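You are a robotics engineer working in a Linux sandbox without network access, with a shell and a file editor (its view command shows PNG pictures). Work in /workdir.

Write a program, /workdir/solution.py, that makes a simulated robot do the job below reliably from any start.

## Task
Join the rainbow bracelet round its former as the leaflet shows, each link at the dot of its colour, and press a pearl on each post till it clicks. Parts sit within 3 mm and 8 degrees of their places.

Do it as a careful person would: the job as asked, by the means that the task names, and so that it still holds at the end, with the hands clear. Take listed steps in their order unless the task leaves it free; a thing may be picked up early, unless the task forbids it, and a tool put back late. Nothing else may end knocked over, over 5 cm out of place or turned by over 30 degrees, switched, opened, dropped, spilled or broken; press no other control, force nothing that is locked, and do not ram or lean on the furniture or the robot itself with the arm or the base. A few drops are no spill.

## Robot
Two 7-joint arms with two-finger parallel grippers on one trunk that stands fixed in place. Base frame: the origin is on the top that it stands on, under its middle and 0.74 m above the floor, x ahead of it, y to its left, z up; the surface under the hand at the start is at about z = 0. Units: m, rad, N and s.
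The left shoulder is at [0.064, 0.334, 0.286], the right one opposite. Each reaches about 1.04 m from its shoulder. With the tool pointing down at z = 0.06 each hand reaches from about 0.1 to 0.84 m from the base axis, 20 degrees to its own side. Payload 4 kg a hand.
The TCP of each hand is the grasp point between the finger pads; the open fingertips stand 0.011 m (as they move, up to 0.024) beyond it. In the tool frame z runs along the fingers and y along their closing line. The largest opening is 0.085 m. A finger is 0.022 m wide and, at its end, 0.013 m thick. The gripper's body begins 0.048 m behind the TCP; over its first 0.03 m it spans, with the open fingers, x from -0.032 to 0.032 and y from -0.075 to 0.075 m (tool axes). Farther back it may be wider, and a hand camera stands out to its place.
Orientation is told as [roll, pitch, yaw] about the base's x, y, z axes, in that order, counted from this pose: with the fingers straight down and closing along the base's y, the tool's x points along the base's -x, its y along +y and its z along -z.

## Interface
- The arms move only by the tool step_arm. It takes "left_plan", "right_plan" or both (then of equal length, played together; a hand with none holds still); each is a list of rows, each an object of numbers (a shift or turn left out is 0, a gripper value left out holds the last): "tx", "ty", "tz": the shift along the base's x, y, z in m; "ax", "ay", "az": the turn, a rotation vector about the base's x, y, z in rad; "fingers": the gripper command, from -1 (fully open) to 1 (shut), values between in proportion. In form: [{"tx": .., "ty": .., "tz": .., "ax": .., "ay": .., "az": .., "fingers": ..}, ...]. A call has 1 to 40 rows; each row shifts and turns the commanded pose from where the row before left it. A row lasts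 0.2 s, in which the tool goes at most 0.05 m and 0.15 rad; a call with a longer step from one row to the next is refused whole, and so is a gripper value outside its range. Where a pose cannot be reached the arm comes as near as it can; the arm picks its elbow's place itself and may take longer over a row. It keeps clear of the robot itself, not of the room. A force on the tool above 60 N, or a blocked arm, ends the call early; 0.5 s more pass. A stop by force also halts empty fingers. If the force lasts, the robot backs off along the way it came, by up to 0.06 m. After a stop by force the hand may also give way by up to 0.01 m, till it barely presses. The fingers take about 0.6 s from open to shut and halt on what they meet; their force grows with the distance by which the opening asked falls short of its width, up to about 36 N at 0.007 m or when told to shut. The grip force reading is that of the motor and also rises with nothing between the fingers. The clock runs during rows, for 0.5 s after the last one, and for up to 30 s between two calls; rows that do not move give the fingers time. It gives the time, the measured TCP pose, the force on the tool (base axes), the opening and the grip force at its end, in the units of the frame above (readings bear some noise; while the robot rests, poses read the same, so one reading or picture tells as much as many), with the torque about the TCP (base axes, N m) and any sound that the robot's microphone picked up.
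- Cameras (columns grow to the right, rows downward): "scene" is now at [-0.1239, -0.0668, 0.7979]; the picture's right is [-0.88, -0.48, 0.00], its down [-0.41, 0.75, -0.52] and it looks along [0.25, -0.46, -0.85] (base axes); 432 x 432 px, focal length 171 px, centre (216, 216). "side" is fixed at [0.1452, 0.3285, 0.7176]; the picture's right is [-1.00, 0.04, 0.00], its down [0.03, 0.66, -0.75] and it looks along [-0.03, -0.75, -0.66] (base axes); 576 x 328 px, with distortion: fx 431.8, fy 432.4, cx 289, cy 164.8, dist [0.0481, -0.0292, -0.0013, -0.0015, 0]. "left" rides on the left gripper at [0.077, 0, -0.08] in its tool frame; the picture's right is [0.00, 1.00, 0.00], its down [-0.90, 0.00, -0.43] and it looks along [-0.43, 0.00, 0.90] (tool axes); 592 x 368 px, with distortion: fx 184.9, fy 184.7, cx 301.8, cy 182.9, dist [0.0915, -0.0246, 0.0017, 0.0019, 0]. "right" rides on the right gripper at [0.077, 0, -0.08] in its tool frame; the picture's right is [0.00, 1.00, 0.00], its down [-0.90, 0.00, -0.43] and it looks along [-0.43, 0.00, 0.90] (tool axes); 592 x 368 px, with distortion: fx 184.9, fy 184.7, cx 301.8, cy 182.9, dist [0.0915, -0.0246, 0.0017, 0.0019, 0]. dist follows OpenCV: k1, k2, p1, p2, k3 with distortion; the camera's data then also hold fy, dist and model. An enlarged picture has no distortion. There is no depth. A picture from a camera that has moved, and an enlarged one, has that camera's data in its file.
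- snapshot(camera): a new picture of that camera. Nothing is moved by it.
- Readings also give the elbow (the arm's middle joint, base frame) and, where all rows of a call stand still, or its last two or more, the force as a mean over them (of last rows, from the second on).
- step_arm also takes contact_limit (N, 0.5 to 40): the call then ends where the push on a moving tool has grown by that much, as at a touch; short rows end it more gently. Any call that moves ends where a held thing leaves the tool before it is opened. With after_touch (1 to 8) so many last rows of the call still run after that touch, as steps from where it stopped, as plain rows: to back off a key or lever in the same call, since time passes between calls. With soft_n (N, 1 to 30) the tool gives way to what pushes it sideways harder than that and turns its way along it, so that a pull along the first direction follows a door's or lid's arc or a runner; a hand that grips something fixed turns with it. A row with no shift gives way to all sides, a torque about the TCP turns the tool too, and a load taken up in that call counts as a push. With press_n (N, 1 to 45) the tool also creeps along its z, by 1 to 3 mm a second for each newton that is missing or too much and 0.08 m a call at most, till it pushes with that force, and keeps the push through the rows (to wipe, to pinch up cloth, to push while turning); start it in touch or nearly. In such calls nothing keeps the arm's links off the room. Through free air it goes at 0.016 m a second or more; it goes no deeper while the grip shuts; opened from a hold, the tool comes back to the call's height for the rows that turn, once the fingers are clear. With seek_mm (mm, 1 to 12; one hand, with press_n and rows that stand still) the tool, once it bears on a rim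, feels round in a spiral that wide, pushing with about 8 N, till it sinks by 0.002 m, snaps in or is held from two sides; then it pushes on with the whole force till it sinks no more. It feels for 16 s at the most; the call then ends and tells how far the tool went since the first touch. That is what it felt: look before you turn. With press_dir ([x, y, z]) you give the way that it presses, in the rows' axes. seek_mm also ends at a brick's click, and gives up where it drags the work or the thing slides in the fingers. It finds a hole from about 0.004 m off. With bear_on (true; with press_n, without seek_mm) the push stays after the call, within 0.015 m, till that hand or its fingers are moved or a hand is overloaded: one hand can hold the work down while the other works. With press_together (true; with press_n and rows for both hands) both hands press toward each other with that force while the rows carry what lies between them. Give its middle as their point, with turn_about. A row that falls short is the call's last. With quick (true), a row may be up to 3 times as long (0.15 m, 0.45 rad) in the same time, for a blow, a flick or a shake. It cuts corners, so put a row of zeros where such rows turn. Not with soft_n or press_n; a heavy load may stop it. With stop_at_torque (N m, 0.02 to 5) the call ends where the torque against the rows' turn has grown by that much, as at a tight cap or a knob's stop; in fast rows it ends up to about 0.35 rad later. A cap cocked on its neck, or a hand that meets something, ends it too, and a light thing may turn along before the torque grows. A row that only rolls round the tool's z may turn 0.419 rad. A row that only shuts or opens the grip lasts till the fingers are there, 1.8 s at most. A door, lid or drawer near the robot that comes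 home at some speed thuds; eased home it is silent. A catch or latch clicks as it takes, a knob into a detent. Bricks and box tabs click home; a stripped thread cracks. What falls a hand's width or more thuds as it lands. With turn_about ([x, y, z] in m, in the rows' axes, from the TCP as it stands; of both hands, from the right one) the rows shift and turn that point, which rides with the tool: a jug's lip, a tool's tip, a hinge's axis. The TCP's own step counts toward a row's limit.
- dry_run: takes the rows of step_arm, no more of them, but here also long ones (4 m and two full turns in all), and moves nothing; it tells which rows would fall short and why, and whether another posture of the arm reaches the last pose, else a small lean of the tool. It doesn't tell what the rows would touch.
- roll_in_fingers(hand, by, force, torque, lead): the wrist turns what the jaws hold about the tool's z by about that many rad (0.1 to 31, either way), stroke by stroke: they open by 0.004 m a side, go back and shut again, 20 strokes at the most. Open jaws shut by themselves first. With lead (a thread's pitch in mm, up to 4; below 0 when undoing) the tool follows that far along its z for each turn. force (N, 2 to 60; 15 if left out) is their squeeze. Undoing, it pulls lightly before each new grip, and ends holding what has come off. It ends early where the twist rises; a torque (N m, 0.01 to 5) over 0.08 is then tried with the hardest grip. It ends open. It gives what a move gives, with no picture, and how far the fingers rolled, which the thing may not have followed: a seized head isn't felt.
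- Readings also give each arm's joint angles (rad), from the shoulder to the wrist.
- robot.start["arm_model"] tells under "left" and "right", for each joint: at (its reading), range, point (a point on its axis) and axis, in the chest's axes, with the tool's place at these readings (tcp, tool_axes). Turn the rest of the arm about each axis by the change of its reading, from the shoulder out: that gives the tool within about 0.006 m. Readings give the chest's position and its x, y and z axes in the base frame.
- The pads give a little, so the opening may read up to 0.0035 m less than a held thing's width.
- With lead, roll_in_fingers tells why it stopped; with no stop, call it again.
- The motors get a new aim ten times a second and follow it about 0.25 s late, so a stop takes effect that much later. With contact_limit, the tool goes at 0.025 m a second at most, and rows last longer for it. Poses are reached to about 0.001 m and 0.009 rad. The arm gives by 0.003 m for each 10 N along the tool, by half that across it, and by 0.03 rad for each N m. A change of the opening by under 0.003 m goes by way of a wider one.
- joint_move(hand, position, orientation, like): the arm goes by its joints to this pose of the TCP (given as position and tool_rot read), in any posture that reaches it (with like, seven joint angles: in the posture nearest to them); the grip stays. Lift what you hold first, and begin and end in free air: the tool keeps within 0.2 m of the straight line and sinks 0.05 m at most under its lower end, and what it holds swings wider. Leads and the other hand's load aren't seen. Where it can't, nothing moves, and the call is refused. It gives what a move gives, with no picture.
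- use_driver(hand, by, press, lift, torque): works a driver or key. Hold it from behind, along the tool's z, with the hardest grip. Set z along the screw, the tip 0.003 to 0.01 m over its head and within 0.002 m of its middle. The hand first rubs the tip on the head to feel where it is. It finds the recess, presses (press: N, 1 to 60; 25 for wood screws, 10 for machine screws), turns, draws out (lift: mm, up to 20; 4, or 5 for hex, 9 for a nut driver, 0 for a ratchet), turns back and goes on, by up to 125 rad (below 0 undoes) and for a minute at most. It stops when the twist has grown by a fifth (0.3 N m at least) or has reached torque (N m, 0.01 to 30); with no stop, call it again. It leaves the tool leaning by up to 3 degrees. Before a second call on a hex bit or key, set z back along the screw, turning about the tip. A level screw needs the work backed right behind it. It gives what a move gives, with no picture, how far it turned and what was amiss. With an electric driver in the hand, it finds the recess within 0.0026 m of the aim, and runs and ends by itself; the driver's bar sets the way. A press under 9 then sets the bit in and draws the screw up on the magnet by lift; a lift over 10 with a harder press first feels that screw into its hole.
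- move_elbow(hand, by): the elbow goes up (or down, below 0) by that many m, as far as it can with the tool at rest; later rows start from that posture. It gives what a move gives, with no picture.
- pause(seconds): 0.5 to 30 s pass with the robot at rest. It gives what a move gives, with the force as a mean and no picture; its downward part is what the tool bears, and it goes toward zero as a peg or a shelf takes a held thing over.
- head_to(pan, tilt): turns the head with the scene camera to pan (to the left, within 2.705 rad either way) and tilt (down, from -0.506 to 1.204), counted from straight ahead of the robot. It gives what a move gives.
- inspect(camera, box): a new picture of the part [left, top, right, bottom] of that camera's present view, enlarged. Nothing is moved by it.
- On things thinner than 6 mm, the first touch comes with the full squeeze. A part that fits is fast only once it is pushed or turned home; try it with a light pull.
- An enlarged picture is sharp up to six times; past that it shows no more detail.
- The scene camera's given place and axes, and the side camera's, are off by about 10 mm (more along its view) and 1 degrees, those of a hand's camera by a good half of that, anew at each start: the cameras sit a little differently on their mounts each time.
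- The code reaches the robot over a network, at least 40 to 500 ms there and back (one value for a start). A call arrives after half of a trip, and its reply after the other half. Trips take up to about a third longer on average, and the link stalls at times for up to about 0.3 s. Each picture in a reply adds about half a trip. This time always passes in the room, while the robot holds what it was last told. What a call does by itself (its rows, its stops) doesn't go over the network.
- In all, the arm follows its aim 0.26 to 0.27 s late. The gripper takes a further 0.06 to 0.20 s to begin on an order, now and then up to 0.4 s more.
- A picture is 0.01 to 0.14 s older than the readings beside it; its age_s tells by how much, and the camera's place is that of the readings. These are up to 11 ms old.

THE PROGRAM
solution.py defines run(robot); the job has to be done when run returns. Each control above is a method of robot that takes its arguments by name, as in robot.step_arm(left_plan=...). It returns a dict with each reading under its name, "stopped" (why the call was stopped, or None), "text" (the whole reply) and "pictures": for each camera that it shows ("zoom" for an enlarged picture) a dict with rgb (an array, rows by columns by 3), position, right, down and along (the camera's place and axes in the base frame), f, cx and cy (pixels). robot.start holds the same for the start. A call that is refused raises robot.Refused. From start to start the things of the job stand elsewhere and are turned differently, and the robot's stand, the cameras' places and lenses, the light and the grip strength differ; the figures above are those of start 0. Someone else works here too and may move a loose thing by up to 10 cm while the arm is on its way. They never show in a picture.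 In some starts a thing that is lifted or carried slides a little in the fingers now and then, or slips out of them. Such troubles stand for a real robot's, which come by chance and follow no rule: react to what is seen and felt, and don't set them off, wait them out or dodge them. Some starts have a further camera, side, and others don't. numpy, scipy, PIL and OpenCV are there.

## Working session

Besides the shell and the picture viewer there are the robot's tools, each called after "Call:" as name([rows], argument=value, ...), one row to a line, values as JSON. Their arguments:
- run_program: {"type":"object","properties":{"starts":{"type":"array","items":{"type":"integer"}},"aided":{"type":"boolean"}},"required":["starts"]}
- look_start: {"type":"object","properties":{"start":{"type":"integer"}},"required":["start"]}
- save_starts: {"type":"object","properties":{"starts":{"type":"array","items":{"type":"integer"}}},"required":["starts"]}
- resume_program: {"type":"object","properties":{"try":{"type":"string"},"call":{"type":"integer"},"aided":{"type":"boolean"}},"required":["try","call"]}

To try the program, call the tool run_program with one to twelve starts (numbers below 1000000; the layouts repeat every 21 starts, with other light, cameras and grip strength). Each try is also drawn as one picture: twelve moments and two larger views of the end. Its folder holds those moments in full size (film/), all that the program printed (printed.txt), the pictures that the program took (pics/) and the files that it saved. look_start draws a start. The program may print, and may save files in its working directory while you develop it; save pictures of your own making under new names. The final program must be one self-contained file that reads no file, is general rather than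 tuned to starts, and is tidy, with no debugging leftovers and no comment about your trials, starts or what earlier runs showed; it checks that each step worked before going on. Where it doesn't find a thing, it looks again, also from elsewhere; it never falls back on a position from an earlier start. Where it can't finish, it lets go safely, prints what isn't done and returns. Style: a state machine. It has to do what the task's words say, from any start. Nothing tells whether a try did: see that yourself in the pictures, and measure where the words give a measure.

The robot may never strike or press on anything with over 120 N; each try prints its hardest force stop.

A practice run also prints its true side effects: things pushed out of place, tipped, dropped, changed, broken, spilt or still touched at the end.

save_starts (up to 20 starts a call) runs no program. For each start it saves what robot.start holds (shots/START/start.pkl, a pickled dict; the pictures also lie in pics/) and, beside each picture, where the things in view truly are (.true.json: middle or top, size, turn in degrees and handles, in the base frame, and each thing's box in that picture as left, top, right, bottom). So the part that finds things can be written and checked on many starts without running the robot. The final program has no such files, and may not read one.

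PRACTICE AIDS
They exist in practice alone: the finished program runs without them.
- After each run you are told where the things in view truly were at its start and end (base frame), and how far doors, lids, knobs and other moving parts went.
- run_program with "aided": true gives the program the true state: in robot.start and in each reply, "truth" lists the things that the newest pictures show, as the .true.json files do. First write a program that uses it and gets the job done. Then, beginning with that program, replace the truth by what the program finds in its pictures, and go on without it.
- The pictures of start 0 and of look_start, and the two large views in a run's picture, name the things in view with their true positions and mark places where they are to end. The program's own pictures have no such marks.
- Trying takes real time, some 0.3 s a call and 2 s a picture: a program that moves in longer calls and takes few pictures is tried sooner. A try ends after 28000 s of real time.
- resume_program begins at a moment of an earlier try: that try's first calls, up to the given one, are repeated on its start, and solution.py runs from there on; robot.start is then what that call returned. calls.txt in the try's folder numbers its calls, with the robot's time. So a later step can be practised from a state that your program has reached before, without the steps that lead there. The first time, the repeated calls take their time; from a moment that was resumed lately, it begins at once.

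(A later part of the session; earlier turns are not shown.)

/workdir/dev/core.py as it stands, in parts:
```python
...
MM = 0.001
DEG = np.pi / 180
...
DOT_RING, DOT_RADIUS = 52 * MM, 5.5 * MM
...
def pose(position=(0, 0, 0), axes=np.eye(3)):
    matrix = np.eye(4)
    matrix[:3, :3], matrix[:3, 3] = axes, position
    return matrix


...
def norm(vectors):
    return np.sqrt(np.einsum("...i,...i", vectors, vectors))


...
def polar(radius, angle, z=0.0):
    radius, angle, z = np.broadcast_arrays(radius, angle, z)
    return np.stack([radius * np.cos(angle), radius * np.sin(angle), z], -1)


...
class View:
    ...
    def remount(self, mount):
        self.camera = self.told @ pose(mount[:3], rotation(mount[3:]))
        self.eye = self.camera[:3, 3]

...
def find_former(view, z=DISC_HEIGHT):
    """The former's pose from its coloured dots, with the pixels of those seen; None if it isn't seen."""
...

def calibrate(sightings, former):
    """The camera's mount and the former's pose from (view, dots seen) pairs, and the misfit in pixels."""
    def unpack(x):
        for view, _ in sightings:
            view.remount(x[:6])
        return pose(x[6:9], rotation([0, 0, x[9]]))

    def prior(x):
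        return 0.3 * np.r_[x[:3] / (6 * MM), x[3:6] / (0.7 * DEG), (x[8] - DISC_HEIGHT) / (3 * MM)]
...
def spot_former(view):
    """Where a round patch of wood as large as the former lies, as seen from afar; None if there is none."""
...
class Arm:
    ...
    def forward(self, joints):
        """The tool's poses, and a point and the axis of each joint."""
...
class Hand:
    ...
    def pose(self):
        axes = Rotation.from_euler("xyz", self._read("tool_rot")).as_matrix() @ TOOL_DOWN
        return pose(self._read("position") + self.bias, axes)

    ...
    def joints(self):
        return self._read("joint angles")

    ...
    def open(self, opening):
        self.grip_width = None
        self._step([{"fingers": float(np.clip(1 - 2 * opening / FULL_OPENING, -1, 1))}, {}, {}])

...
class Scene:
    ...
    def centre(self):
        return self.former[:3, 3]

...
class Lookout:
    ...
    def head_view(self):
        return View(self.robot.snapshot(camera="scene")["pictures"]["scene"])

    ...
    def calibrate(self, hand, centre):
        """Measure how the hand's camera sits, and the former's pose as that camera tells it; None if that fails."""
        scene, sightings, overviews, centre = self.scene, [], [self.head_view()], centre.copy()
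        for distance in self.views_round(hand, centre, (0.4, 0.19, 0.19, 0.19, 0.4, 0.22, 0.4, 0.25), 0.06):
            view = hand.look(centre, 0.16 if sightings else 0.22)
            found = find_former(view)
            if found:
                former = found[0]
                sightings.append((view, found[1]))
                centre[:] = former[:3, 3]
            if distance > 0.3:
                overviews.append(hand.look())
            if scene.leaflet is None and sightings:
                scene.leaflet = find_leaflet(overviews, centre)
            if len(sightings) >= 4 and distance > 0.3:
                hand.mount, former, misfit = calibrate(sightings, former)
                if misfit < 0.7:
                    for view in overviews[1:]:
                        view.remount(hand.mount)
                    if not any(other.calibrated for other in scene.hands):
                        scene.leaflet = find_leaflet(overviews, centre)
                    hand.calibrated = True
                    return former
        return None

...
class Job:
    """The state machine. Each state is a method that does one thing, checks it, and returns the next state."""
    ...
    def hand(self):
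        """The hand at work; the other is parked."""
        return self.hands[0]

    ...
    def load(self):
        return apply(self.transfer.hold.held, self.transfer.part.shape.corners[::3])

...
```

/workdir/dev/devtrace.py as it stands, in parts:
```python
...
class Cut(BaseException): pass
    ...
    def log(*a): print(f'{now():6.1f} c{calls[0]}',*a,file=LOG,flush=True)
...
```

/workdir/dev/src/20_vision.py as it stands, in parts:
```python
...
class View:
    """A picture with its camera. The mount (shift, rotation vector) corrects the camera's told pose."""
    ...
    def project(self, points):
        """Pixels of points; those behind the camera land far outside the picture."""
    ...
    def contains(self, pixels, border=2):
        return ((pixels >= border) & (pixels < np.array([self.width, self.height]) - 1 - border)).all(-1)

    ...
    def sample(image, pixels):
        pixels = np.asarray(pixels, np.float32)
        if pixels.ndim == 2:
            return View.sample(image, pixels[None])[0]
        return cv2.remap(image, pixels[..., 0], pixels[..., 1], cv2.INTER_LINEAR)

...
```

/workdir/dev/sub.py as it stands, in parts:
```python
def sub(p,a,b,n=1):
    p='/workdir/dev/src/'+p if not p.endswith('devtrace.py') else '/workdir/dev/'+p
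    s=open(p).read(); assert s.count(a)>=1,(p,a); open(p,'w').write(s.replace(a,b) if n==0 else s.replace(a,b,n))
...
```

```bash
cd /workdir && cat runs/044_start500001/pics/369_zoom.json; echo; sed -n 1,62p dev/src/20_vision.py | grep -n "def \|HUES\|COLOUR\|wood" ; sed -n 72,90p dev/src/20_vision.py; grep -n -A12 "^HUE\|^COLOUR" dev/src/10_base.py dev/src/20_vision.py | head -30; python3 - <<'E'
import glob,os,json
from PIL import Image,ImageDraw
W=Image.new('RGB',(1400,440))
for i,k in enumerate((369,374,381,385,388,393,397,403)):
    f=f'/workdir/runs/044_start500001/pics/{k}_zoom.png'
    m=Image.open(f).convert('RGB').resize((350,220)); ImageDraw.Draw(m).text((4,4),str(k),fill=(255,0,0)); W.paste(m,(i%4*350,i//4*220))
W.save('/workdir/my/cal500001.png')
E
```

```text
{"position": [0.2213, -0.4433, 0.3918], "right": [-0.8659, -0.5003, -0.0036], "down": [-0.4523, 0.7798, 0.4327], "along": [-0.2137, 0.3763, -0.9015], "f": 674.9, "cx": 297.7, "cy": 277.6, "age_s": 0.105}
8:    def __init__(self, picture, mount=np.zeros(6)):
21:    def remount(self, mount):
25:    def project(self, points):
39:    def rays(self, pixels):
44:    def on_plane(self, pixels, z):
48:    def off_sight(self, points, target):
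52:    def pixels_per_metre(self, point):
55:    def box_round(self, point, span):
62:    def contains(self, pixels, border=2):
    @property
    def hsv(self):
        if self._hsv is None:
            smooth = cv2.GaussianBlur(self.rgb.astype(np.float32) / 255, (0, 0), 0.6)
            self._hsv = cv2.cvtColor(smooth, cv2.COLOR_RGB2HSV)
        return self._hsv

    def mask(self, colour, pale=False):
        """The pixels of a colour; with pale also those that glare has thinned, unless they could be wood."""
        first, last, saturation = HUES[colour]
        hue, sat, value = cv2.split(self.hsv)
        if pale:
            saturation = np.where((hue > 21) & (hue < 44), saturation, 0.7 * saturation)
        in_range = (hue - first) % 360 <= (last - first) % 360
        return (in_range & (sat > saturation) & (sat * value > 0.06)).astype(np.uint8)

    def edges(self, pixels, normals, reach):
        """Along each normal: the offsets tried, and the strength (0 to 1) of a like-directed edge at each."""
        if self._gradients is None:
dev/src/10_base.py:40:HUES = {"red": (340, 9, 0.42), "orange": (10, 25, 0.56), "yellow": (39, 62, 0.40), "green": (95, 165, 0.27),
dev/src/10_base.py-41-        "blue": (216, 242, 0.36), "purple": (248, 300, 0.26), "wood": (20, 40, 0.32)}
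dev/src/10_base.py-42-
dev/src/10_base.py-43-
dev/src/10_base.py-44-# ---------------------------------------------------------------- poses (4 x 4 matrices)
dev/src/10_base.py-45-
dev/src/10_base.py-46-def rotation(vector):
dev/src/10_base.py-47-    return Rotation.from_rotvec(vector).as_matrix()
dev/src/10_base.py-48-
dev/src/10_base.py-49-
dev/src/10_base.py-50-def pose(position=(0, 0, 0), axes=np.eye(3)):
dev/src/10_base.py-51-    matrix = np.eye(4)
dev/src/10_base.py-52-    matrix[:3, :3], matrix[:3, 3] = axes, position
```

View /workdir/my/cal500001.png

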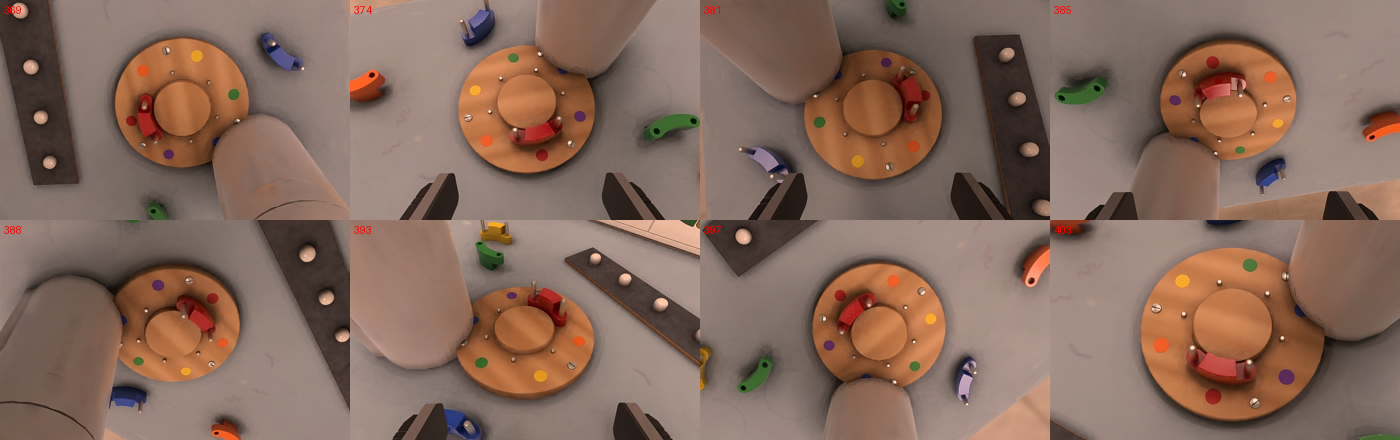

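```bash
cd /workdir && sed -n 4,24p dev/src/20_vision.py; sed -n 3,24p dev/src/22_finding.py; grep -n "\.rgb\|\.hsv\|View(" dev/src/*.py | cut -c1-170; grep -n -A14 "def look" dev/src/30_hand.py; cat > dev/cast.py <<'E'
import sys,glob,os,json,re,pickle; sys.path.insert(0,'/workdir/dev')
import numpy as np, core as C
from PIL import Image
def pic(f):
    d=json.load(open(f[:-4]+'.json')); d['rgb']=np.array(Image.open(f).convert('RGB')); return d
def former(s):
    l=s%21
    c={12:(0.1552,-0.340),20:(0.1552,-0.340),8:(0.4296,0.05)}.get(l,(0.1552,-0.2688))
    return np.array([*c,C.DISC_HEIGHT])
def runs():
    seen={}
    for d in sorted(glob.glob('/workdir/runs/0*_start*')):
        n,s=map(int,re.findall(r'\d+',os.path.basename(d)))
        if n>=20 and len(glob.glob(d+'/pics/*.png'))>12: seen[s]=d
    return seen
def overview(d,cam):
    fs=sorted(glob.glob(d+f'/pics/*_{cam}.png'),key=lambda f:int(os.path.basename(f).split('_')[0]))
    return [f for f in fs if not os.path.basename(f).startswith('000')]
if __name__=='__main__':
    out=[]
    for s,d in runs().items():
        for cam in('left','right','scene'):
            fs=overview(d,cam)
            if not fs: continue
            v=C.View(pic(fs[0])); c=former(s)
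            p=v.project(c+C.polar(np.linspace(.005,.045,9)[:,None],np.arange(36)*10*C.DEG).reshape(-1,3))
            q=v.project(c*[1,1,0]+C.polar(np.linspace(.08,.16,9)[:,None],np.arange(36)*10*C.DEG).reshape(-1,3))
            if not v.contains(p).all(): continue
            w=np.median(C.View.sample(v.rgb.astype(np.float32),p),0); t=np.median(C.View.sample(v.rgb.astype(np.float32),q[v.contains(q)]),0)
            out.append((s,cam,w,t,fs[0]))
    pickle.dump(out,open('/workdir/dev/cast.pkl','wb'))
    import colorsys
    for cam in('left','right','scene'):
        W=np.array([o[2] for o in out if o[1]==cam]);T=np.array([o[3] for o in out if o[1]==cam]);S=np.array([o[0] for o in out if o[1]==cam])
        lw=np.log(W[:,[0,2]]/W[:,[1]]);lt=np.log(T[:,[0,2]]/T[:,[1]])
        H=np.array([colorsys.rgb_to_hsv(*w) for w in W])
        pc=lambda x:np.percentile(x,[0,5,50,95,100],axis=0).T.round(2).tolist()
        print(cam,len(W));print(' wood logRG,BG',pc(lw));print(' table',pc(lt));print(' wood-table',pc(lw-lt));print(' hue',pc(H[:,0]*360),'sat',pc(H[:,1]),'val',pc(H[:,2]))
        print(' reddest',S[np.argsort(H[:,0])[:5]],(np.sort(H[:,0])[:5]*360).round(1),'yellowest',S[np.argsort(H[:,0])[-3:]],'palest',S[np.argsort(H[:,1])[:3]])
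E
python3 dev/cast.py
```

```text
class View:
    """A picture with its camera. The mount (shift, rotation vector) corrects the camera's told pose."""

    def __init__(self, picture, mount=np.zeros(6)):
        self.rgb = np.ascontiguousarray(picture["rgb"])
        self.height, self.width = self.rgb.shape[:2]
        left, _, right = np.linalg.svd(np.array([picture["right"], picture["down"], picture["along"]]).T)
        self.told = pose(picture["position"], left @ right)
        self.focal = np.array([picture["f"], picture.get("fy") or picture["f"]])
        self.centre = np.array([picture["cx"], picture["cy"]]) - 0.5
        self.distortion = np.zeros(5) if picture.get("dist") is None else np.array(picture["dist"], float)
        self._hsv = self._gradients = None
        self.tool = None
        self.screens = []  # Tests of which points the hand and its load hide.
        self.remount(mount)

    def remount(self, mount):
        self.camera = self.told @ pose(mount[:3], rotation(mount[3:]))
        self.eye = self.camera[:3, 3]

# ---------------------------------------------------------------- finding things on the table

def spot_former(view):
    """Where a round patch of wood as large as the former lies, as seen from afar; None if there is none."""
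    wood = cv2.morphologyEx(view.mask("wood"), cv2.MORPH_OPEN, np.ones((3, 3), np.uint8))
    patches = [(area * plane_area(view, centre, DISC_HEIGHT) / (np.pi * DISC_RADIUS ** 2),
                view.on_plane(centre, DISC_HEIGHT))
               for centre, area, _ in blobs(wood, 20)]
    patches = [(abs(share - 0.8), place) for share, place in patches if 0.2 < share < 1.5 and norm(place) < 1.0]
    return min(patches, key=lambda patch: patch[0])[1] if patches else None


def table_mask(view, centre):
    """The pixels that have the tint of the table round the former's centre."""
    logs = np.log(cv2.GaussianBlur(view.rgb.astype(np.float32), (0, 0), 0.8) + 8)
    tint = logs[..., [0, 2]] - logs[..., [1]]
    rings = polar(np.linspace(0.08, 0.2, 6)[:, None], np.arange(60) * 6 * DEG)
    pixels = view.project(centre * [1, 1, 0] + rings).reshape(-1, 2)
    in_sight = view.contains(pixels)
    samples = View.sample(np.dstack([tint, logs[..., 1]]), pixels[in_sight] if in_sight.any() else pixels)
    usual = samples[(norm(samples[:, None] - samples) < 0.08).sum(1).argmax()]
    return ((norm(tint - usual[:2]) < 0.09) & (logs[..., 1] > usual[2] - 0.6)).astype(np.float32)
dev/src/20_vision.py:9:        self.rgb = np.ascontiguousarray(picture["rgb"])
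dev/src/20_vision.py:10:        self.height, self.width = self.rgb.shape[:2]
dev/src/20_vision.py:75:            smooth = cv2.GaussianBlur(self.rgb.astype(np.float32) / 255, (0, 0), 0.6)
dev/src/20_vision.py:82:        hue, sat, value = cv2.split(self.hsv)
dev/src/20_vision.py:91:            image = cv2.GaussianBlur(np.log(self.rgb.astype(np.float32) + 40), (0, 0), 1.0)
dev/src/20_vision.py:185:        white = [View.sample(view.hsv[..., 1], pixels) < 0.35 for view, pixels in zip(views, inner) if len(pixels)]
dev/src/22_finding.py:17:    logs = np.log(cv2.GaussianBlur(view.rgb.astype(np.float32), (0, 0), 0.8) + 8)
dev/src/22_finding.py:52:        table, bright = table_mask(view, centre), view.hsv[..., 2] > 0.3
dev/src/22_finding.py:76:    white, spots = np.log(view.rgb.min(2).astype(np.float32) + 25), []
dev/src/22_finding.py:85:            if 0.7 < PEARL_RADIUS * view.pixels_per_metre(place) / (1.55 * size) < 1.4 and view.hsv[y, x, 1] < 0.35:
dev/src/22_finding.py:100:        hole, rim = (View.sample(view.hsv[..., 2], view.project(apply(place, polar(radius, np.arange(12) * 30 * DEG))))
dev/src/22_finding.py:126:    value, own = view.hsv[..., 2], view.mask(colour, pale=True)
dev/src/30_hand.py:222:            plain = View(dict(self.lens, **dict(zip(("right", "down", "along", "position"), camera[:3].T))), self.mount)
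dev/src/30_hand.py:225:        view = View(reply["pictures"][self.side if point is None else "zoom"], self.mount)
dev/src/55_lookout.py:25:        return View(self.robot.snapshot(camera="scene")["pictures"]["scene"])
dev/src/55_lookout.py:134:            white, ground = (View.sample(view.hsv[..., 2], view.project(centre + polar(radius, YAWS)))
214:    def look(self, point=None, span=0.0):
215-        """A picture; with a point, enlarged so that about span metres round it fit in its height."""
216-        if not self.settled:
217-            self.rest()
218-        if point is None:
219-            reply = self.robot.snapshot(camera=self.side)
220-        else:
221-            camera = self.pose @ self.camera_on_tool
222-            plain = View(dict(self.lens, **dict(zip(("right", "down", "along", "position"), camera[:3].T))), self.mount)
223-            reply = self.robot.inspect(camera=self.side, box=plain.box_round(point, span))
224-        self._note(reply, settled=True)
225-        view = View(reply["pictures"][self.side if point is None else "zoom"], self.mount)
226-        if not self.calibrated:
227-            self.camera_places.append(apply(inverse(self.pose), view.told[:3, 3] + self.bias))
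228-        view.tool = view.told @ inverse(self.camera_on_tool)
left 100
 wood logRG,BG [[0.17, 0.22, 0.27, 0.32, 0.36], [-0.49, -0.45, -0.39, -0.34, -0.27]]
 table [[-0.17, -0.14, -0.07, -0.01, 0.02], [-0.07, -0.02, 0.04, 0.08, 0.15]]
 wood-table [[0.29, 0.31, 0.34, 0.36, 0.37], [-0.45, -0.44, -0.43, -0.41, -0.39]]
 hue [26.8, 27.91, 30.57, 33.42, 36.16] sat [0.36, 0.42, 0.49, 0.52, 0.56] val [110.29, 133.61, 150.78, 191.14, 209.19]
 reddest [179 112  77 164 107] [26.8 27.5 27.6 27.8 27.8] yellowest [ 68  88 102] palest [167  88 104]
right 90
 wood logRG,BG [[0.18, 0.22, 0.28, 0.34, 0.51], [-0.59, -0.5, -0.42, -0.36, -0.33]]
 table [[-0.17, -0.14, -0.08, -0.02, 0.19], [-0.06, -0.02, 0.03, 0.09, 0.13]]
 wood-table [[0.31, 0.32, 0.35, 0.39, 0.44], [-0.61, -0.52, -0.45, -0.41, -0.4]]
 hue [22.83, 28.34, 30.98, 33.6, 37.43] sat [0.42, 0.44, 0.5, 0.57, 0.64] val [103.24, 125.94, 154.92, 199.21, 228.62]
 reddest [500001    177     69    122    106] [22.8 27.4 27.7 28.1 28.3] yellowest [  172   188 42424] palest [188 180 146]
scene 105
 wood logRG,BG [[0.08, 0.19, 0.27, 0.33, 0.36], [-0.46, -0.44, -0.38, -0.24, -0.06]]
 table [[-0.16, -0.13, -0.07, 0.0, 0.05], [-0.05, -0.03, 0.03, 0.07, 0.13]]
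 wood-table [[0.06, 0.29, 0.35, 0.38, 0.38], [-0.46, -0.44, -0.42, -0.28, -0.07]]
 hue [23.94, 27.28, 29.91, 33.16, 36.09] sat [0.13, 0.36, 0.48, 0.53, 0.56] val [102.4, 118.01, 134.36, 179.71, 229.46]
 reddest [   167    138 888123  42424     75] [23.9 24.2 26.6 27.1 27.1] yellowest [188  83  61] palest [138  96 125]
```

```bash
cd /workdir && cat > dev/t70.py <<'E'
from cast import *
d='/workdir/runs/044_start500001'
for cam in('right','left','scene'):
    fs=overview(d,cam); print(cam,len(fs))
    for f in fs[::max(1,len(fs)//8)]+fs[-2:]:
        v=C.View(pic(f)); c=former(500001)
        p=v.project(c+C.polar(np.linspace(.005,.045,9)[:,None],np.arange(36)*10*C.DEG).reshape(-1,3))
        if not v.contains(p).all(): continue
        w=np.median(C.View.sample(v.rgb.astype(np.float32),p),0)
        print('  ',os.path.basename(f),w.round(),np.log(w[[0,2]]/w[1]).round(2))
W=Image.new('RGB',(1500,500))
for i,f in enumerate(['000_right','000_left','000_scene','349_right']):
    m=Image.open(f'{d}/pics/{f}.png').convert('RGB'); m.thumbnail((375,250)); W.paste(m,(i*375,0))
fs=sorted(glob.glob(d+'/pics/*.png'),key=lambda f:int(os.path.basename(f).split('_')[0]))
for i,f in enumerate([fs[-25],fs[-14],fs[-5],fs[-1]]):
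    m=Image.open(f).convert('RGB'); m.thumbnail((375,250)); W.paste(m,(i*375,250))
W.save('/workdir/my/a.png')
E
cd dev && python3 t70.py
```

```text
right 248
   075_right.png [166. 100.  59.] [ 0.51 -0.52]
   507_right.png [185. 113.  70.] [ 0.49 -0.48]
   903_right.png [178. 109.  67.] [ 0.49 -0.49]
   1294_right.png [180. 109.  65.] [ 0.5  -0.51]
   1692_right.png [182. 112.  69.] [ 0.49 -0.49]
   2081_right.png [184. 114.  70.] [ 0.48 -0.49]
   2801_right.png [134.  80.  46.] [ 0.52 -0.55]
   3600_right.png [151.  88.  47.] [ 0.54 -0.62]
   4458_right.png [135.  79.  45.] [ 0.54 -0.55]
   4469_right.png [149.  88.  61.] [ 0.53 -0.37]
left 4
   014_left.png [141. 105.  70.] [ 0.29 -0.4 ]
   040_left.png [148. 110.  79.] [ 0.29 -0.34]
   045_left.png [146. 110.  78.] [ 0.28 -0.34]
   4573_left.png [105.  79.  55.] [ 0.28 -0.36]
   045_left.png [146. 110.  78.] [ 0.28 -0.34]
   4573_left.png [105.  79.  55.] [ 0.28 -0.36]
scene 62
   002_scene.png [142. 110.  81.] [ 0.25 -0.31]
   285_scene.png [142. 109.  80.] [ 0.27 -0.3 ]
   561_scene.png [142. 109.  81.] [ 0.27 -0.3 ]
   833_scene.png [141. 108.  80.] [ 0.27 -0.31]
   1099_scene.png [142. 110.  80.] [ 0.26 -0.31]
   1365_scene.png [142. 109.  80.] [ 0.26 -0.31]
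   1631_scene.png [139. 107.  79.] [ 0.26 -0.3 ]
   1897_scene.png [142. 109.  81.] [ 0.26 -0.3 ]
   2163_scene.png [142. 109.  81.] [ 0.26 -0.3 ]
   2315_scene.png [142. 109.  81.] [ 0.26 -0.31]
   2353_scene.png [142. 109.  81.] [ 0.27 -0.3 ]
```

View /workdir/my/a.png

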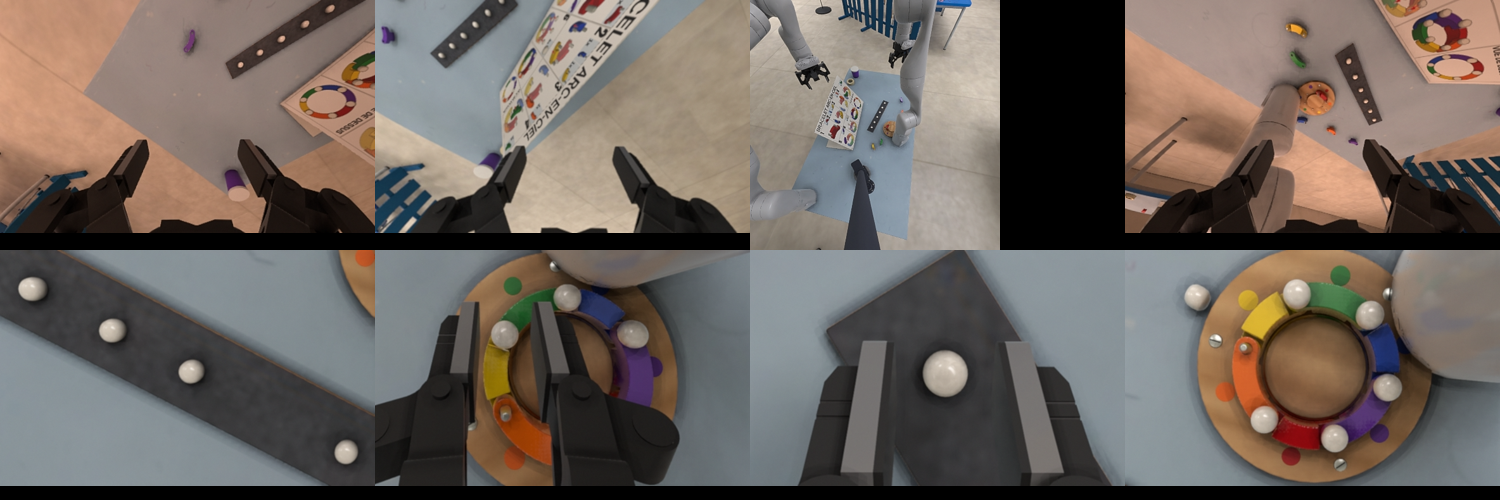

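Call:
save_starts(starts=[600001,600002,600003,600004,600005,600006,600007,600008,600009,600010,600011,600012,600013,600014,600015,600016,600017,600018,600019,600020])

```text
shots/600001: start.pkl, pics/000_scene.true.json, pics/000_right.true.json, pics/000_left.true.json, pics/000_side.true.json
shots/600002: start.pkl, pics/000_scene.true.json, pics/000_right.true.json, pics/000_left.true.json, pics/000_side.true.json
shots/600003: start.pkl, pics/000_scene.true.json, pics/000_right.true.json, pics/000_left.true.json, pics/000_side.true.json
shots/600004: start.pkl, pics/000_scene.true.json, pics/000_right.true.json, pics/000_left.true.json, pics/000_side.true.json
shots/600005: start.pkl, pics/000_scene.true.json, pics/000_right.true.json, pics/000_left.true.json, pics/000_side.true.json
shots/600006: start.pkl, pics/000_scene.true.json, pics/000_right.true.json, pics/000_left.true.json, pics/000_side.true.json
shots/600007: start.pkl, pics/000_scene.true.json, pics/000_right.true.json, pics/000_left.true.json, pics/000_side.true.json
shots/600008: start.pkl, pics/000_scene.true.json, pics/000_right.true.json, pics/000_left.true.json, pics/000_side.true.json
shots/600009: start.pkl, pics/000_scene.true.json, pics/000_right.true.json, pics/000_left.true.json, pics/000_side.true.json
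shots/600010: start.pkl, pics/000_scene.true.json, pics/000_right.true.json, pics/000_left.true.json, pics/000_side.true.json
shots/600011: start.pkl, pics/000_scene.true.json, pics/000_right.true.json, pics/000_left.true.json, pics/000_side.true.json
shots/600012: start.pkl, pics/000_scene.true.json, pics/000_right.true.json, pics/000_left.true.json, pics/000_side.true.json
shots/600013: start.pkl, pics/000_scene.true.json, pics/000_right.true.json, pics/000_left.true.json, pics/000_side.true.json
shots/600014: start.pkl, pics/000_scene.true.json, pics/000_right.true.json, pics/000_left.true.json, pics/000_side.true.json
shots/600015: start.pkl, pics/000_scene.true.json, pics/000_right.true.json, pics/000_left.true.json, pics/000_side.true.json
shots/600016: start.pkl, pics/000_scene.true.json, pics/000_right.true.json, pics/000_left.true.json, pics/000_side.true.json
shots/600017: start.pkl, pics/000_scene.true.json, pics/000_right.true.json, pics/000_left.true.json, pics/000_side.true.json
shots/600018: start.pkl, pics/000_scene.true.json, pics/000_right.true.json, pics/000_left.true.json, pics/000_side.true.json
shots/600019: start.pkl, pics/000_scene.true.json, pics/000_right.true.json, pics/000_left.true.json, pics/000_side.true.json
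shots/600020: start.pkl, pics/000_scene.true.json, pics/000_right.true.json, pics/000_left.true.json, pics/000_side.true.json
```

```bash
cd /workdir; awk '$1<175 {printf "%s:%s ", $1, substr($4,1,4)} END {print ""}' runs/044_start654321/calls.txt | fold -w 200; ls runs/044_start654321/pics | grep png | awk -F_ '$1>60 && $1<200' | tr '\n' ' '
```

```text
1:step 2:step 3:snap 4:join 5:join 6:join 7:join 8:snap 9:join 10:join 11:paus 12:insp 13:snap 14:join 15:join 16:paus 17:insp 18:join 19:join 20:paus 21:insp 22:join 23:paus 24:insp 25:join 26:join 2
7:join 28:paus 29:insp 30:snap 31:step 32:join 33:paus 34:snap 35:insp 36:insp 37:insp 38:insp 39:insp 40:insp 41:insp 42:insp 43:insp 44:insp 45:insp 46:insp 47:insp 48:join 49:paus 50:snap 51:insp 5
2:join 53:join 54:join 55:join 56:join 57:join 58:join 59:snap 60:join 61:join 62:join 63:paus 64:insp 65:snap 66:join 67:join 68:paus 69:insp 70:join 71:paus 72:insp 73:join 74:join 75:join 76:join 7
7:paus 78:insp 79:join 80:join 81:paus 82:insp 83:snap 84:step 85:join 86:join 87:paus 88:insp 89:step 90:join 91:paus 92:insp 93:step 94:step 95:step 96:join 97:join 98:paus 99:insp 100:step 101:step
 102:paus 103:insp 104:step 105:step 106:paus 107:insp 108:step 109:step 110:paus 111:insp 112:step 113:step 114:paus 115:insp 116:step 117:step 118:paus 119:insp 120:step 121:step 122:paus 123:insp 1
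24:step 125:step 126:paus 127:step 128:step 129:join 130:join 131:paus 132:insp 133:join 134:paus 135:insp 136:step 137:join 138:join 139:paus 140:snap 141:insp 142:insp 143:insp 144:insp 145:insp 146
:insp 147:insp 148:insp 149:insp 150:insp 151:insp 152:join 153:join 154:paus 155:snap 156:insp 157:join 158:paus 159:snap 160:insp 161:insp 162:join 163:join 164:paus 165:insp 166:join 167:join 168:j
oin 169:join 170:paus 171:insp 172:join 173:paus 174:insp 
071_scene.png 077_zoom.png 078_right.png 084_zoom.png 087_zoom.png 095_zoom.png 100_zoom.png 101_right.png 107_zoom.png 112_zoom.png 120_zoom.png 125_zoom.png 130_zoom.png 134_zoom.png 139_zoom.png 144_zoom.png 148_zoom.png 159_zoom.png 162_zoom.png 168_right.png 169_zoom.png 170_zoom.png 171_zoom.png 172_zoom.png 173_zoom.png 174_zoom.png 175_zoom.png 176_zoom.png 177_zoom.png 178_zoom.png 179_zoom.png 184_right.png 185_zoom.png 188_right.png 189_zoom.png 190_zoom.png 195_zoom.png 
```

```bash
cd /workdir && python3 - <<'E'
import glob,os,json
from PIL import Image,ImageDraw
d='/workdir/runs/044_start654321/pics/'
W=Image.new('RGB',(1500,570))
for i,k in enumerate(('107_zoom','112_zoom','120_zoom','125_zoom','130_zoom','134_zoom','139_zoom','144_zoom','148_zoom','159_zoom','168_right','195_zoom','','','')):
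    if not k: continue
    j=json.load(open(d+k+'.json'))
    m=Image.open(d+k+'.png').convert('RGB').resize((300,190)); ImageDraw.Draw(m).text((4,4),k+str([round(x,3) for x in j['position']]),fill=(255,0,0)); W.paste(m,(i%5*300,i//5*190))
fs=sorted(glob.glob(d+'*.png'),key=lambda f:int(os.path.basename(f).split('_')[0]))
for i,f in enumerate([fs[-40],fs[-12],fs[-4]]):
    m=Image.open(f).convert('RGB').resize((300,190)); W.paste(m,((i+2)*300,380))
W.save('/workdir/my/a.png')
E
sed -n 260,330p dev/src/60_job.py
```

```text
        return self.set_down if self.redirect([goal], LEAST_GAP) else self.replan

    def replan(self):
        """Find another goal for the part as it is held."""
        hand, part, planner = self.hand, self.part, self.planner
        if self.transfer.goal.drop and not self.transfer.goal.is_seat:
            choices = [lambda: planner.rightings(hand, part)]
        else:
            choices = [self.seats, lambda: planner.stopovers(hand, part, self.seats())]
        self.trial += 1
        if self.trial < len(TRIALS) and any(self.redirect(goals()) for goals in choices):
            return self.carry
        return self.let_go

    def set_down(self):
        """Lower the part by touch. How deep it gets tells whether it has gone over its posts or pins."""
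        hand, (_, part, hold, goal, *_) = self.hand, self.transfer
        aside = TRIALS[self.trial] @ polar(1.0, bearing(hand.aim[:3, 1]) + np.array([90, 0]) * DEG)
        tool = shift(*aside + goal.drop * UP) @ goal.pose @ inverse(hold.held)
        straight = OVER_PINS if part.shape is POST_LINK else np.inf
        over, beside = self.planner.way_out(hand, tool, self.load, straight)
        way_in = [beside, over] if part.shape is POST_LINK else [shift(z=-6 * MM) @ over]
        self.bracelet_views = []
        let_fall = goal.is_seat and goal.drop
        hand.feel(way_in + [shift(z=0 if let_fall else -4 * MM - goal.drop) @ tool], TOUCH_FORCE, 2.5 * MM)
        pressed = goal.is_seat and part.shape is PEARL and not let_fall
        if hand.pose[2, 3] - tool[2, 3] < (1.8 * MM if goal.is_seat and not pressed else 4 * MM):
            if pressed:
                hand.push_home()
            return self.release
        hand.move(self.planner.way_out(hand, hand.aim, self.load, straight), 6 * MM)
        self.trial += 1
        return self.align if self.trial < len(TRIALS) else self.let_go

    def release(self):
        hand, (_, part, hold, goal, *_) = self.hand, self.transfer
        hand.open(hold.grip.width + PLAY)
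        part.pose = self.scene.on_posts(part.kind, self.step.seat) if goal.is_seat else goal.pose
        part.seated, part.clicked, self.risked = goal.is_seat, hand.clicked, None
        hand.move(self.planner.way_out(hand, hand.aim), 6 * MM)
        if goal.is_seat:
            return self.inspect
        part.stopovers += 1
        return self.examine if goal.drop else self.choose

    def press_on(self):
        """Press a pearl that sits loosely on its post with the shut fingertips."""
        pearl = self.seated_in(self.step)[0]
        pearl.pose = shift(z=CLICK_TRAVEL) @ self.step.seat
        sweep = self.planner.touch(self.hands, pearl)
        if sweep is None:
            raise Hindered("the fingertips can't get at the pearl")
        hand, tool, _, joints, _ = sweep
        if hand is not self.hand:
            return self.change_hands
        before = self.bring_fingertips(tool, joints)
        hand.clicked = False
        for _ in range(2):
            hand.feel([shift(z=-4 * MM) @ tool], TOUCH_FORCE, 1.5 * MM)
            home = hand.bear_down()
            hand.move([before], 4 * MM)
            if home:
                break
        hand.move(self.planner.way_out(hand, before), 6 * MM)
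        pearl.clicked, self.risked = True, None
        if not hand.clicked:
            self.planner.shunned.append(tool)
        return self.inspect_closely

    def push(self):
        """Push a part that can't be gripped where it lies to more room, with the shut fingertips behind it."""
```

View /workdir/my/a.png

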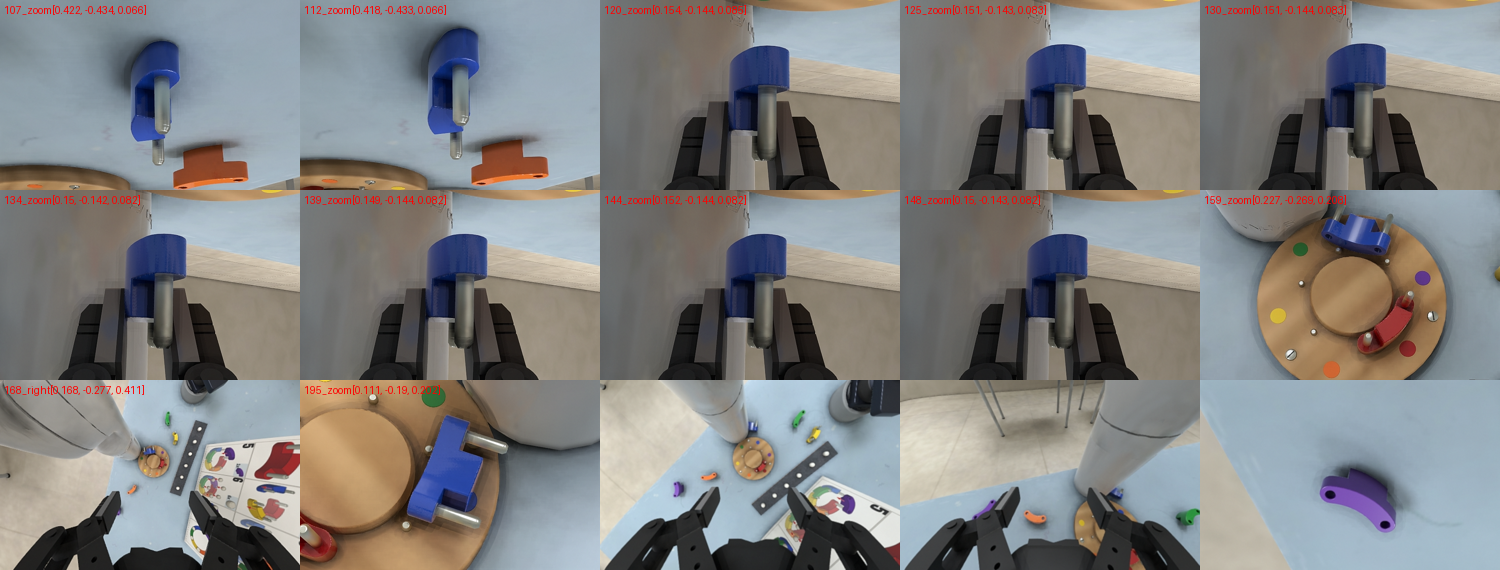

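```bash
cd /workdir; sed -n 22,48p dev/src/25_arm.py; sed -n 86,104p dev/src/30_hand.py; sed -n 60,72p dev/src/20_vision.py; sed -n 108,147p dev/src/60_job.py; sed -n 1,12p dev/src/10_base.py; grep -n "View\b\|rgb" dev/devtrace.py dev/load.py dev/st.py | cut -c1-200
```

```text
        self.fan_tips = self.forward(self.fan)[0][:, :3, 3]
        self.parked_elbow = self.forward(np.array([[*PARKED, 0]]))[1][0, 3]

    def forward(self, joints):
        """The tool's poses, and a point and the axis of each joint."""
        columns, points, hinges = np.repeat(self.first.T[..., None], len(joints), 2), [], []
        for angles, link in zip((joints - self.known).T, self.links):
            x, y, z, origin = columns
            points.append(origin[:3])
            hinges.append(z[:3])
            cos, sin = np.cos(angles), np.sin(angles)
            columns = np.tensordot(link.T, [cos * x + sin * y, cos * y - sin * x, z, origin], 1)
        return columns.T, np.moveaxis(points, 2, 0), np.moveaxis(hinges, 2, 0)

    def slack(self, joints):
        """How far each joint is from its stops; the elbow's stop when stretched is counted as farther."""
        return np.minimum(joints - self.low + [0, 0, 0, 0.1, 0, 0, 0], self.high - joints)

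    def follow(self, tools, joints, rounds=25, free=0):
        """Postures near the given ones that reach the poses, elbow high and off the stops; and which do."""
        joints = np.array(joints, float)
        for step in range(rounds):
            reached, points, hinges = self.forward(joints)
            error = np.hstack(difference(reached, tools)) * [1, 1, 1, 0.3, 0.3, 0.3]
            slope = np.concatenate([np.cross(hinges, reached[:, None, :3, 3] - points), 0.3 * hinges], 2)
            crowded = np.maximum(0.45 - self.slack(joints), 0) * np.sign(self.low + self.high - 2 * joints)
            wish = (0.8 * crowded * (step >= free) - 0.12 * joints * [0, 0, 1, 0, 0, 0, 0]) * (step < rounds - 4)

class Hand:
    """One arm with its gripper and camera. Both hands share the dict of the latest readings."""

    def __init__(self, robot, side, readings):
        self.robot, self.side, self.readings = robot, side, readings
        self.arm = Arm(robot.start["arm_model"][side],
                       pose(readings["chest position"], np.array(readings["chest axes"]).T))
        self.lens = robot.start["pictures"][side]
        self.mount, self.calibrated = np.zeros(6), False
        self.bias = np.zeros(3)
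        self.camera_places = [apply(inverse(self.pose), self.lens["position"])]
        self.aim = self.pose
        self.grip_width = None
        self.clicked = self.settled = False

    def _read(self, name):
        return np.array(self.readings[f"{self.side}_{name}"], float)

        return np.round(np.r_[centre - half, centre + half]).astype(int).tolist()

    def contains(self, pixels, border=2):
        return ((pixels >= border) & (pixels < np.array([self.width, self.height]) - 1 - border)).all(-1)

    @staticmethod
    def sample(image, pixels):
        pixels = np.asarray(pixels, np.float32)
        if pixels.ndim == 2:
            return View.sample(image, pixels[None])[0]
        return cv2.remap(image, pixels[..., 0], pixels[..., 1], cv2.INTER_LINEAR)

    @property
        self.set_fingers(0.0)
        self.risked, self.bracelet_views = tool, []
        self.planner.travel_over(hand, tool, joints)
        if not hand.feel([shift(z=-6 * MM) @ self.planner.hover(hand, before), before], TOUCH_FORCE):
            raise Hindered("the fingertips met something on their way down")
        return before

    def measure_load(self):
        """See how the part sits in the fingers; tell whether it is seen there."""
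        hand, (_, part, hold, *_) = self.hand, self.transfer
        held = self.lookout.find_in_fingers(hand, part, hold.held)
        if held is not None:
            self.transfer, part.pose = self.transfer._replace(hold=hold._replace(held=held)), hand.pose @ held
        return held is not None

    def redirect(self, goals, spare=0.0):
        """Make the best of these goals that of the part in the fingers; tell whether one of them can be reached."""
        hand, (_, part, hold, *_) = self.hand, self.transfer
        transfer = self.planner.transfer(hand, part, [hold._replace(cost=0.0, joints=hand.joints)], goals, spare)
        self.transfer = transfer or self.transfer
        return transfer is not None

    # ---- states: getting ready

    def get_ready(self):
        """Raise both hands, find the former with the head, and park the arm that stands nearer to it."""
        for hand in self.hands:
            if hand.pose[2, 3] < CLEAR_HEIGHT:
                hand.rise(CLEAR_HEIGHT - hand.pose[2, 3])
        self.rough_centre = self.lookout.scan_for_former()
        if self.rough_centre is None:
            for hand in self.hands:
                self.park(hand)
            self.rough_centre = self.lookout.scan_for_former()
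        if self.rough_centre is None:
            return None
        self.hands.sort(key=lambda hand: -norm(hand.arm.foot - self.rough_centre))
        self.park(self.hands[1])
        return self.take_over

"""Builds the rainbow bracelet on its former and caps each post with a pearl.

The job is a state machine (class Job). One hand does the work, the other is parked. The hand's
camera is calibrated on the former's dots. Every part is located by fitting its shape to the
edges in enlarged pictures: before the pick, again in the fingers, and once more where it was put.
"""
import contextlib
import functools
import itertools
from collections import Counter, namedtuple

import cv2
dev/devtrace.py:62:        v.id=len(D['views']); D['views'].append(dict(png=cv2.imencode('.png',v.rgb)[1],told=v.told,focal=v.focal,centre=v.centre,dist=v.distortion,opening=h.opening,tool=v.tool,moun
dev/load.py:6:        T=d['told']; rgb=cv2.imdecode(d['png'],1)
dev/load.py:7:        v=View(dict(rgb=rgb,right=T[:3,0],down=T[:3,1],along=T[:3,2],position=T[:3,3],f=d['focal'][0],fy=d['focal'][1],cx=d['centre'][0]+.5,cy=d['centre'][1]+.5,dist=d['dist']),d['mount'
```

```bash
cd /workdir/dev && python3 - <<'E'
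from sub import *
sub('20_vision.py','''    """A picture with its camera. The mount (shift, rotation vector) corrects the camera's told pose."""

    def __init__(self, picture, mount=np.zeros(6)):
        self.rgb = np.ascontiguousarray(picture["rgb"])
        self.height, self.width = self.rgb.shape[:2]
''','''    """A picture with its camera.

    The mount (shift, rotation vector) corrects the camera's told pose; the cast (a tint) is taken out of its colours.
    """

    def __init__(self, picture, mount=np.zeros(6), cast=np.zeros(2)):
        self.raw = np.ascontiguousarray(picture["rgb"])
        self.height, self.width = self.raw.shape[:2]
''')
sub('20_vision.py','''        self._hsv = self._gradients = None
        self.tool = None
''','''        self.tool = None
''')
sub('20_vision.py','''        self.remount(mount)

''','''        self.remount(mount)
        self.recolour(cast)

''')
sub('20_vision.py','''    def project(self, points):''','''    def recolour(self, cast):
        logs = np.array([cast[0], 0.0, cast[1]])
        self.rgb = np.minimum(self.raw * np.exp(logs.mean() - logs) + 0.5, 255).astype(np.uint8)
        self.cast, self._hsv, self._gradients = cast, None, None

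    def balance(self, points, tint):
        """Correct the colours so that the surface on which most of these points lie has that tint."""
        pixels = self.project(points)
        pixels = pixels[self.contains(pixels) & ((points - self.eye) @ self.camera[:3, 2] > 0)]
        if len(pixels) >= 20:
            tints = tint_of(View.sample(cv2.GaussianBlur(self.raw.astype(np.float32), (0, 0), 0.8), pixels) + 1)
            alike = norm(tints[:, None] - tints) < 0.06
            self.recolour(np.median(tints[alike[alike.sum(1).argmax()]], 0) - tint)

    def project(self, points):''')
sub('20_vision.py','''class View:''','''def tint_of(rgb):
    """The logarithms of red over green and of blue over green."""
    return np.log(rgb[..., [0, 2]] / rgb[..., [1]])


class View:''')
sub('10_base.py','''"wood": (20, 40, 0.32)}
''','''"wood": (20, 40, 0.32)}
WOOD_TINT, ARM_TINT = np.array([0.27, -0.40]), np.zeros(2)
''')
sub('22_finding.py','''    logs = np.log(cv2.GaussianBlur(view.rgb.astype(np.float32), (0, 0), 0.8) + 8)
    tint = logs[..., [0, 2]] - logs[..., [1]]
''','''    smooth = cv2.GaussianBlur(view.rgb.astype(np.float32), (0, 0), 0.8) + 8
    tint, light = tint_of(smooth), np.log(smooth[..., 1])
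''')
sub('22_finding.py','np.dstack([tint, logs[..., 1]])','np.dstack([tint, light])')
sub('22_finding.py','(logs[..., 1] > usual[2] - 0.6)','(light > usual[2] - 0.6)')
sub('30_hand.py','self.mount, self.calibrated = np.zeros(6), False','self.mount, self.cast, self.calibrated = np.zeros(6), np.zeros(2), False')
sub('30_hand.py','else "zoom"], self.mount)','else "zoom"], self.mount, self.cast)')
sub('55_lookout.py','''        return View(self.robot.snapshot(camera="scene")["pictures"]["scene"])
''','''        """A picture from the head, with its colours balanced on the grey of the arms."""
        view = View(self.robot.snapshot(camera="scene")["pictures"]["scene"])
        bones = np.array([[hand.arm.foot, *hand.arm.forward(hand.joints[None])[1][0, 1::2]] for hand in self.scene.hands])
        view.balance(np.linspace(bones[:, :-1], bones[:, 1:], 25).reshape(-1, 3), ARM_TINT)
        return view
''')
sub('55_lookout.py','''            found = find_former(view)
            if found:
                former = found[0]
                sightings.append((view, found[1]))
                centre[:] = former[:3, 3]
''','''            found = balance_on_former(view, centre)
            if found:
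                former = found[0]
                sightings.append((view, found[1]))
                centre[:] = former[:3, 3]
                hand.cast = np.median([view.cast for view, _ in sightings], 0)
''')
sub('55_lookout.py','"""Measure how the hand\'s camera sits, and the former\'s pose as that camera tells it; None if that fails."""','"""Measure the mount and the cast of the hand\'s camera, and the former\'s pose; None if that fails."""')
sub('20_vision.py','''def calibrate(sightings, former):''','''def balance_on_former(view, centre):
    """As find_former, once the colours have been balanced on the wood of the former, which is about at that centre."""
    found = find_former(view)
    face = polar(np.linspace(5 * MM, DOT_RING, 8)[:, None], np.arange(24) * 15 * DEG).reshape(-1, 3)
    view.balance((found[0][:3, 3] if found else centre) + face, WOOD_TINT)
    return find_former(view) or found


def calibrate(sightings, former):''')
E
python3 build.py; awk 'length>120' core.py
cat > t71.py <<'E'
from cast import *
import types
class R: pass
rows=[]
for f in sorted(glob.glob('/workdir/shots/*/start.pkl')):
    s=int(f.split('/')[-2]); st=pickle.load(open(f,'rb'))
    r=R(); r.start=st; r.snapshot=lambda camera: st
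    J=C.Job(r); v=J.lookout.head_view(); c=former(s)
    raw=C.View(st['pictures']['scene'])
    t=C.View(st['pictures']['scene']); t.balance(c*[1,1,0]+C.polar(np.linspace(.08,.2,6)[:,None],np.arange(60)*6*C.DEG).reshape(-1,3),np.zeros(2))
    a,b=C.spot_former(raw),C.spot_former(v)
    e=lambda p: None if p is None else round(float(C.norm(p-c))*1000)
    rows.append(np.r_[v.cast,t.cast,t.cast-v.cast]); 
    hands=[]
    for side in('left','right','side'):
        if side not in st['pictures']: continue
        h=st['pictures'][side]['rgb'].reshape(-1,3).astype(float); h=h[h.sum(1)>200]; hands.append(C.tint_of(np.median(h,0)).round(2).tolist())
    if s>100 or e(b) is None or e(b)>40: print(s,v.cast.round(2),e(a),e(b),hands)
rows=np.array(rows); print(rows.mean(0).round(3),rows.std(0).round(3),np.abs(rows-rows.mean(0)).max(0).round(3))
E
python3 t71.py
```

```text
        bones = np.array([[hand.arm.foot, *hand.arm.forward(hand.joints[None])[1][0, 1::2]] for hand in self.scene.hands])
600001 [-0.   -0.02] 13 12 [[0.03, -0.07], [-0.01, -0.09], [-0.07, -0.03]]
600002 [ 0.07 -0.05] 27 26 [[0.02, -0.02], [0.03, -0.07], [0.06, -0.09]]
600003 [ 0.02 -0.04] 34 34 [[0.09, -0.14], [-0.03, -0.08], [-0.05, -0.07]]
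600004 [-0.   -0.03] 10 10 [[0.04, -0.1], [0.01, -0.1], [-0.03, -0.05]]
600005 [-0.   -0.02] 14 15 [[0.1, -0.11], [-0.02, -0.06], [-0.03, -0.05]]
600006 [ 0.11 -0.03] 18 17 [[0.04, -0.07], [0.05, -0.11], [-0.02, -0.05]]
600007 [ 0.01 -0.04] 22 23 [[-0.04, -0.06], [0.08, -0.16], [-0.05, -0.05]]
600008 [ 0.05 -0.03] 18 16 [[0.03, -0.04], [-0.01, -0.04], [0.02, -0.08]]
600009 [ 0.07 -0.05] 2 2 [[0.03, -0.08], [-0.02, -0.05], [0.05, -0.09]]
600010 [ 0.   -0.02] 21 20 [[0.06, -0.11], [-0.05, -0.01], [-0.05, -0.01]]
600011 [ 0.02 -0.05] 17 15 [[0.04, -0.14], [0.01, -0.1], [0.01, -0.1]]
600012 [ 0.06 -0.04] 11 10 [[-0.01, -0.06], [-0.02, -0.05], [-0.05, -0.03]]
600013 [-0.    0.02] 6 6 [[-0.04, 0.03], [-0.04, -0.04], [-0.03, -0.05]]
600014 [-0.02 -0.  ] 19 18 [[0.04, -0.11], [0.02, -0.08], [0.01, -0.1]]
600015 [-0.06  0.01] 10 13 [[0.0, -0.11], [-0.02, -0.09], [-0.06, -0.05]]
600016 [-0.04  0.  ] 21 20 [[0.01, -0.09], [0.01, -0.1], [-0.03, -0.06]]
600017 [-0.02  0.01] 5 6 [[-0.11, 0.03], [-0.07, 0.0], [0.0, -0.03]]
600018 [ 0.04 -0.12] 22 22 [[0.05, -0.15], [-0.01, -0.15], [0.04, -0.14]]
600019 [-0.01  0.02] 30 29 [[-0.01, 0.0], [-0.11, 0.02], [-0.07, 0.02]]
600020 [-0.02 -0.  ] 31 28 [[-0.03, -0.05], [-0.06, 0.02], [-0.09, 0.02]]
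[ 0.013 -0.024 -0.087  0.039 -0.1    0.063] [0.04  0.026 0.041 0.027 0.007 0.007] [0.124 0.091 0.133 0.094 0.023 0.034]
```

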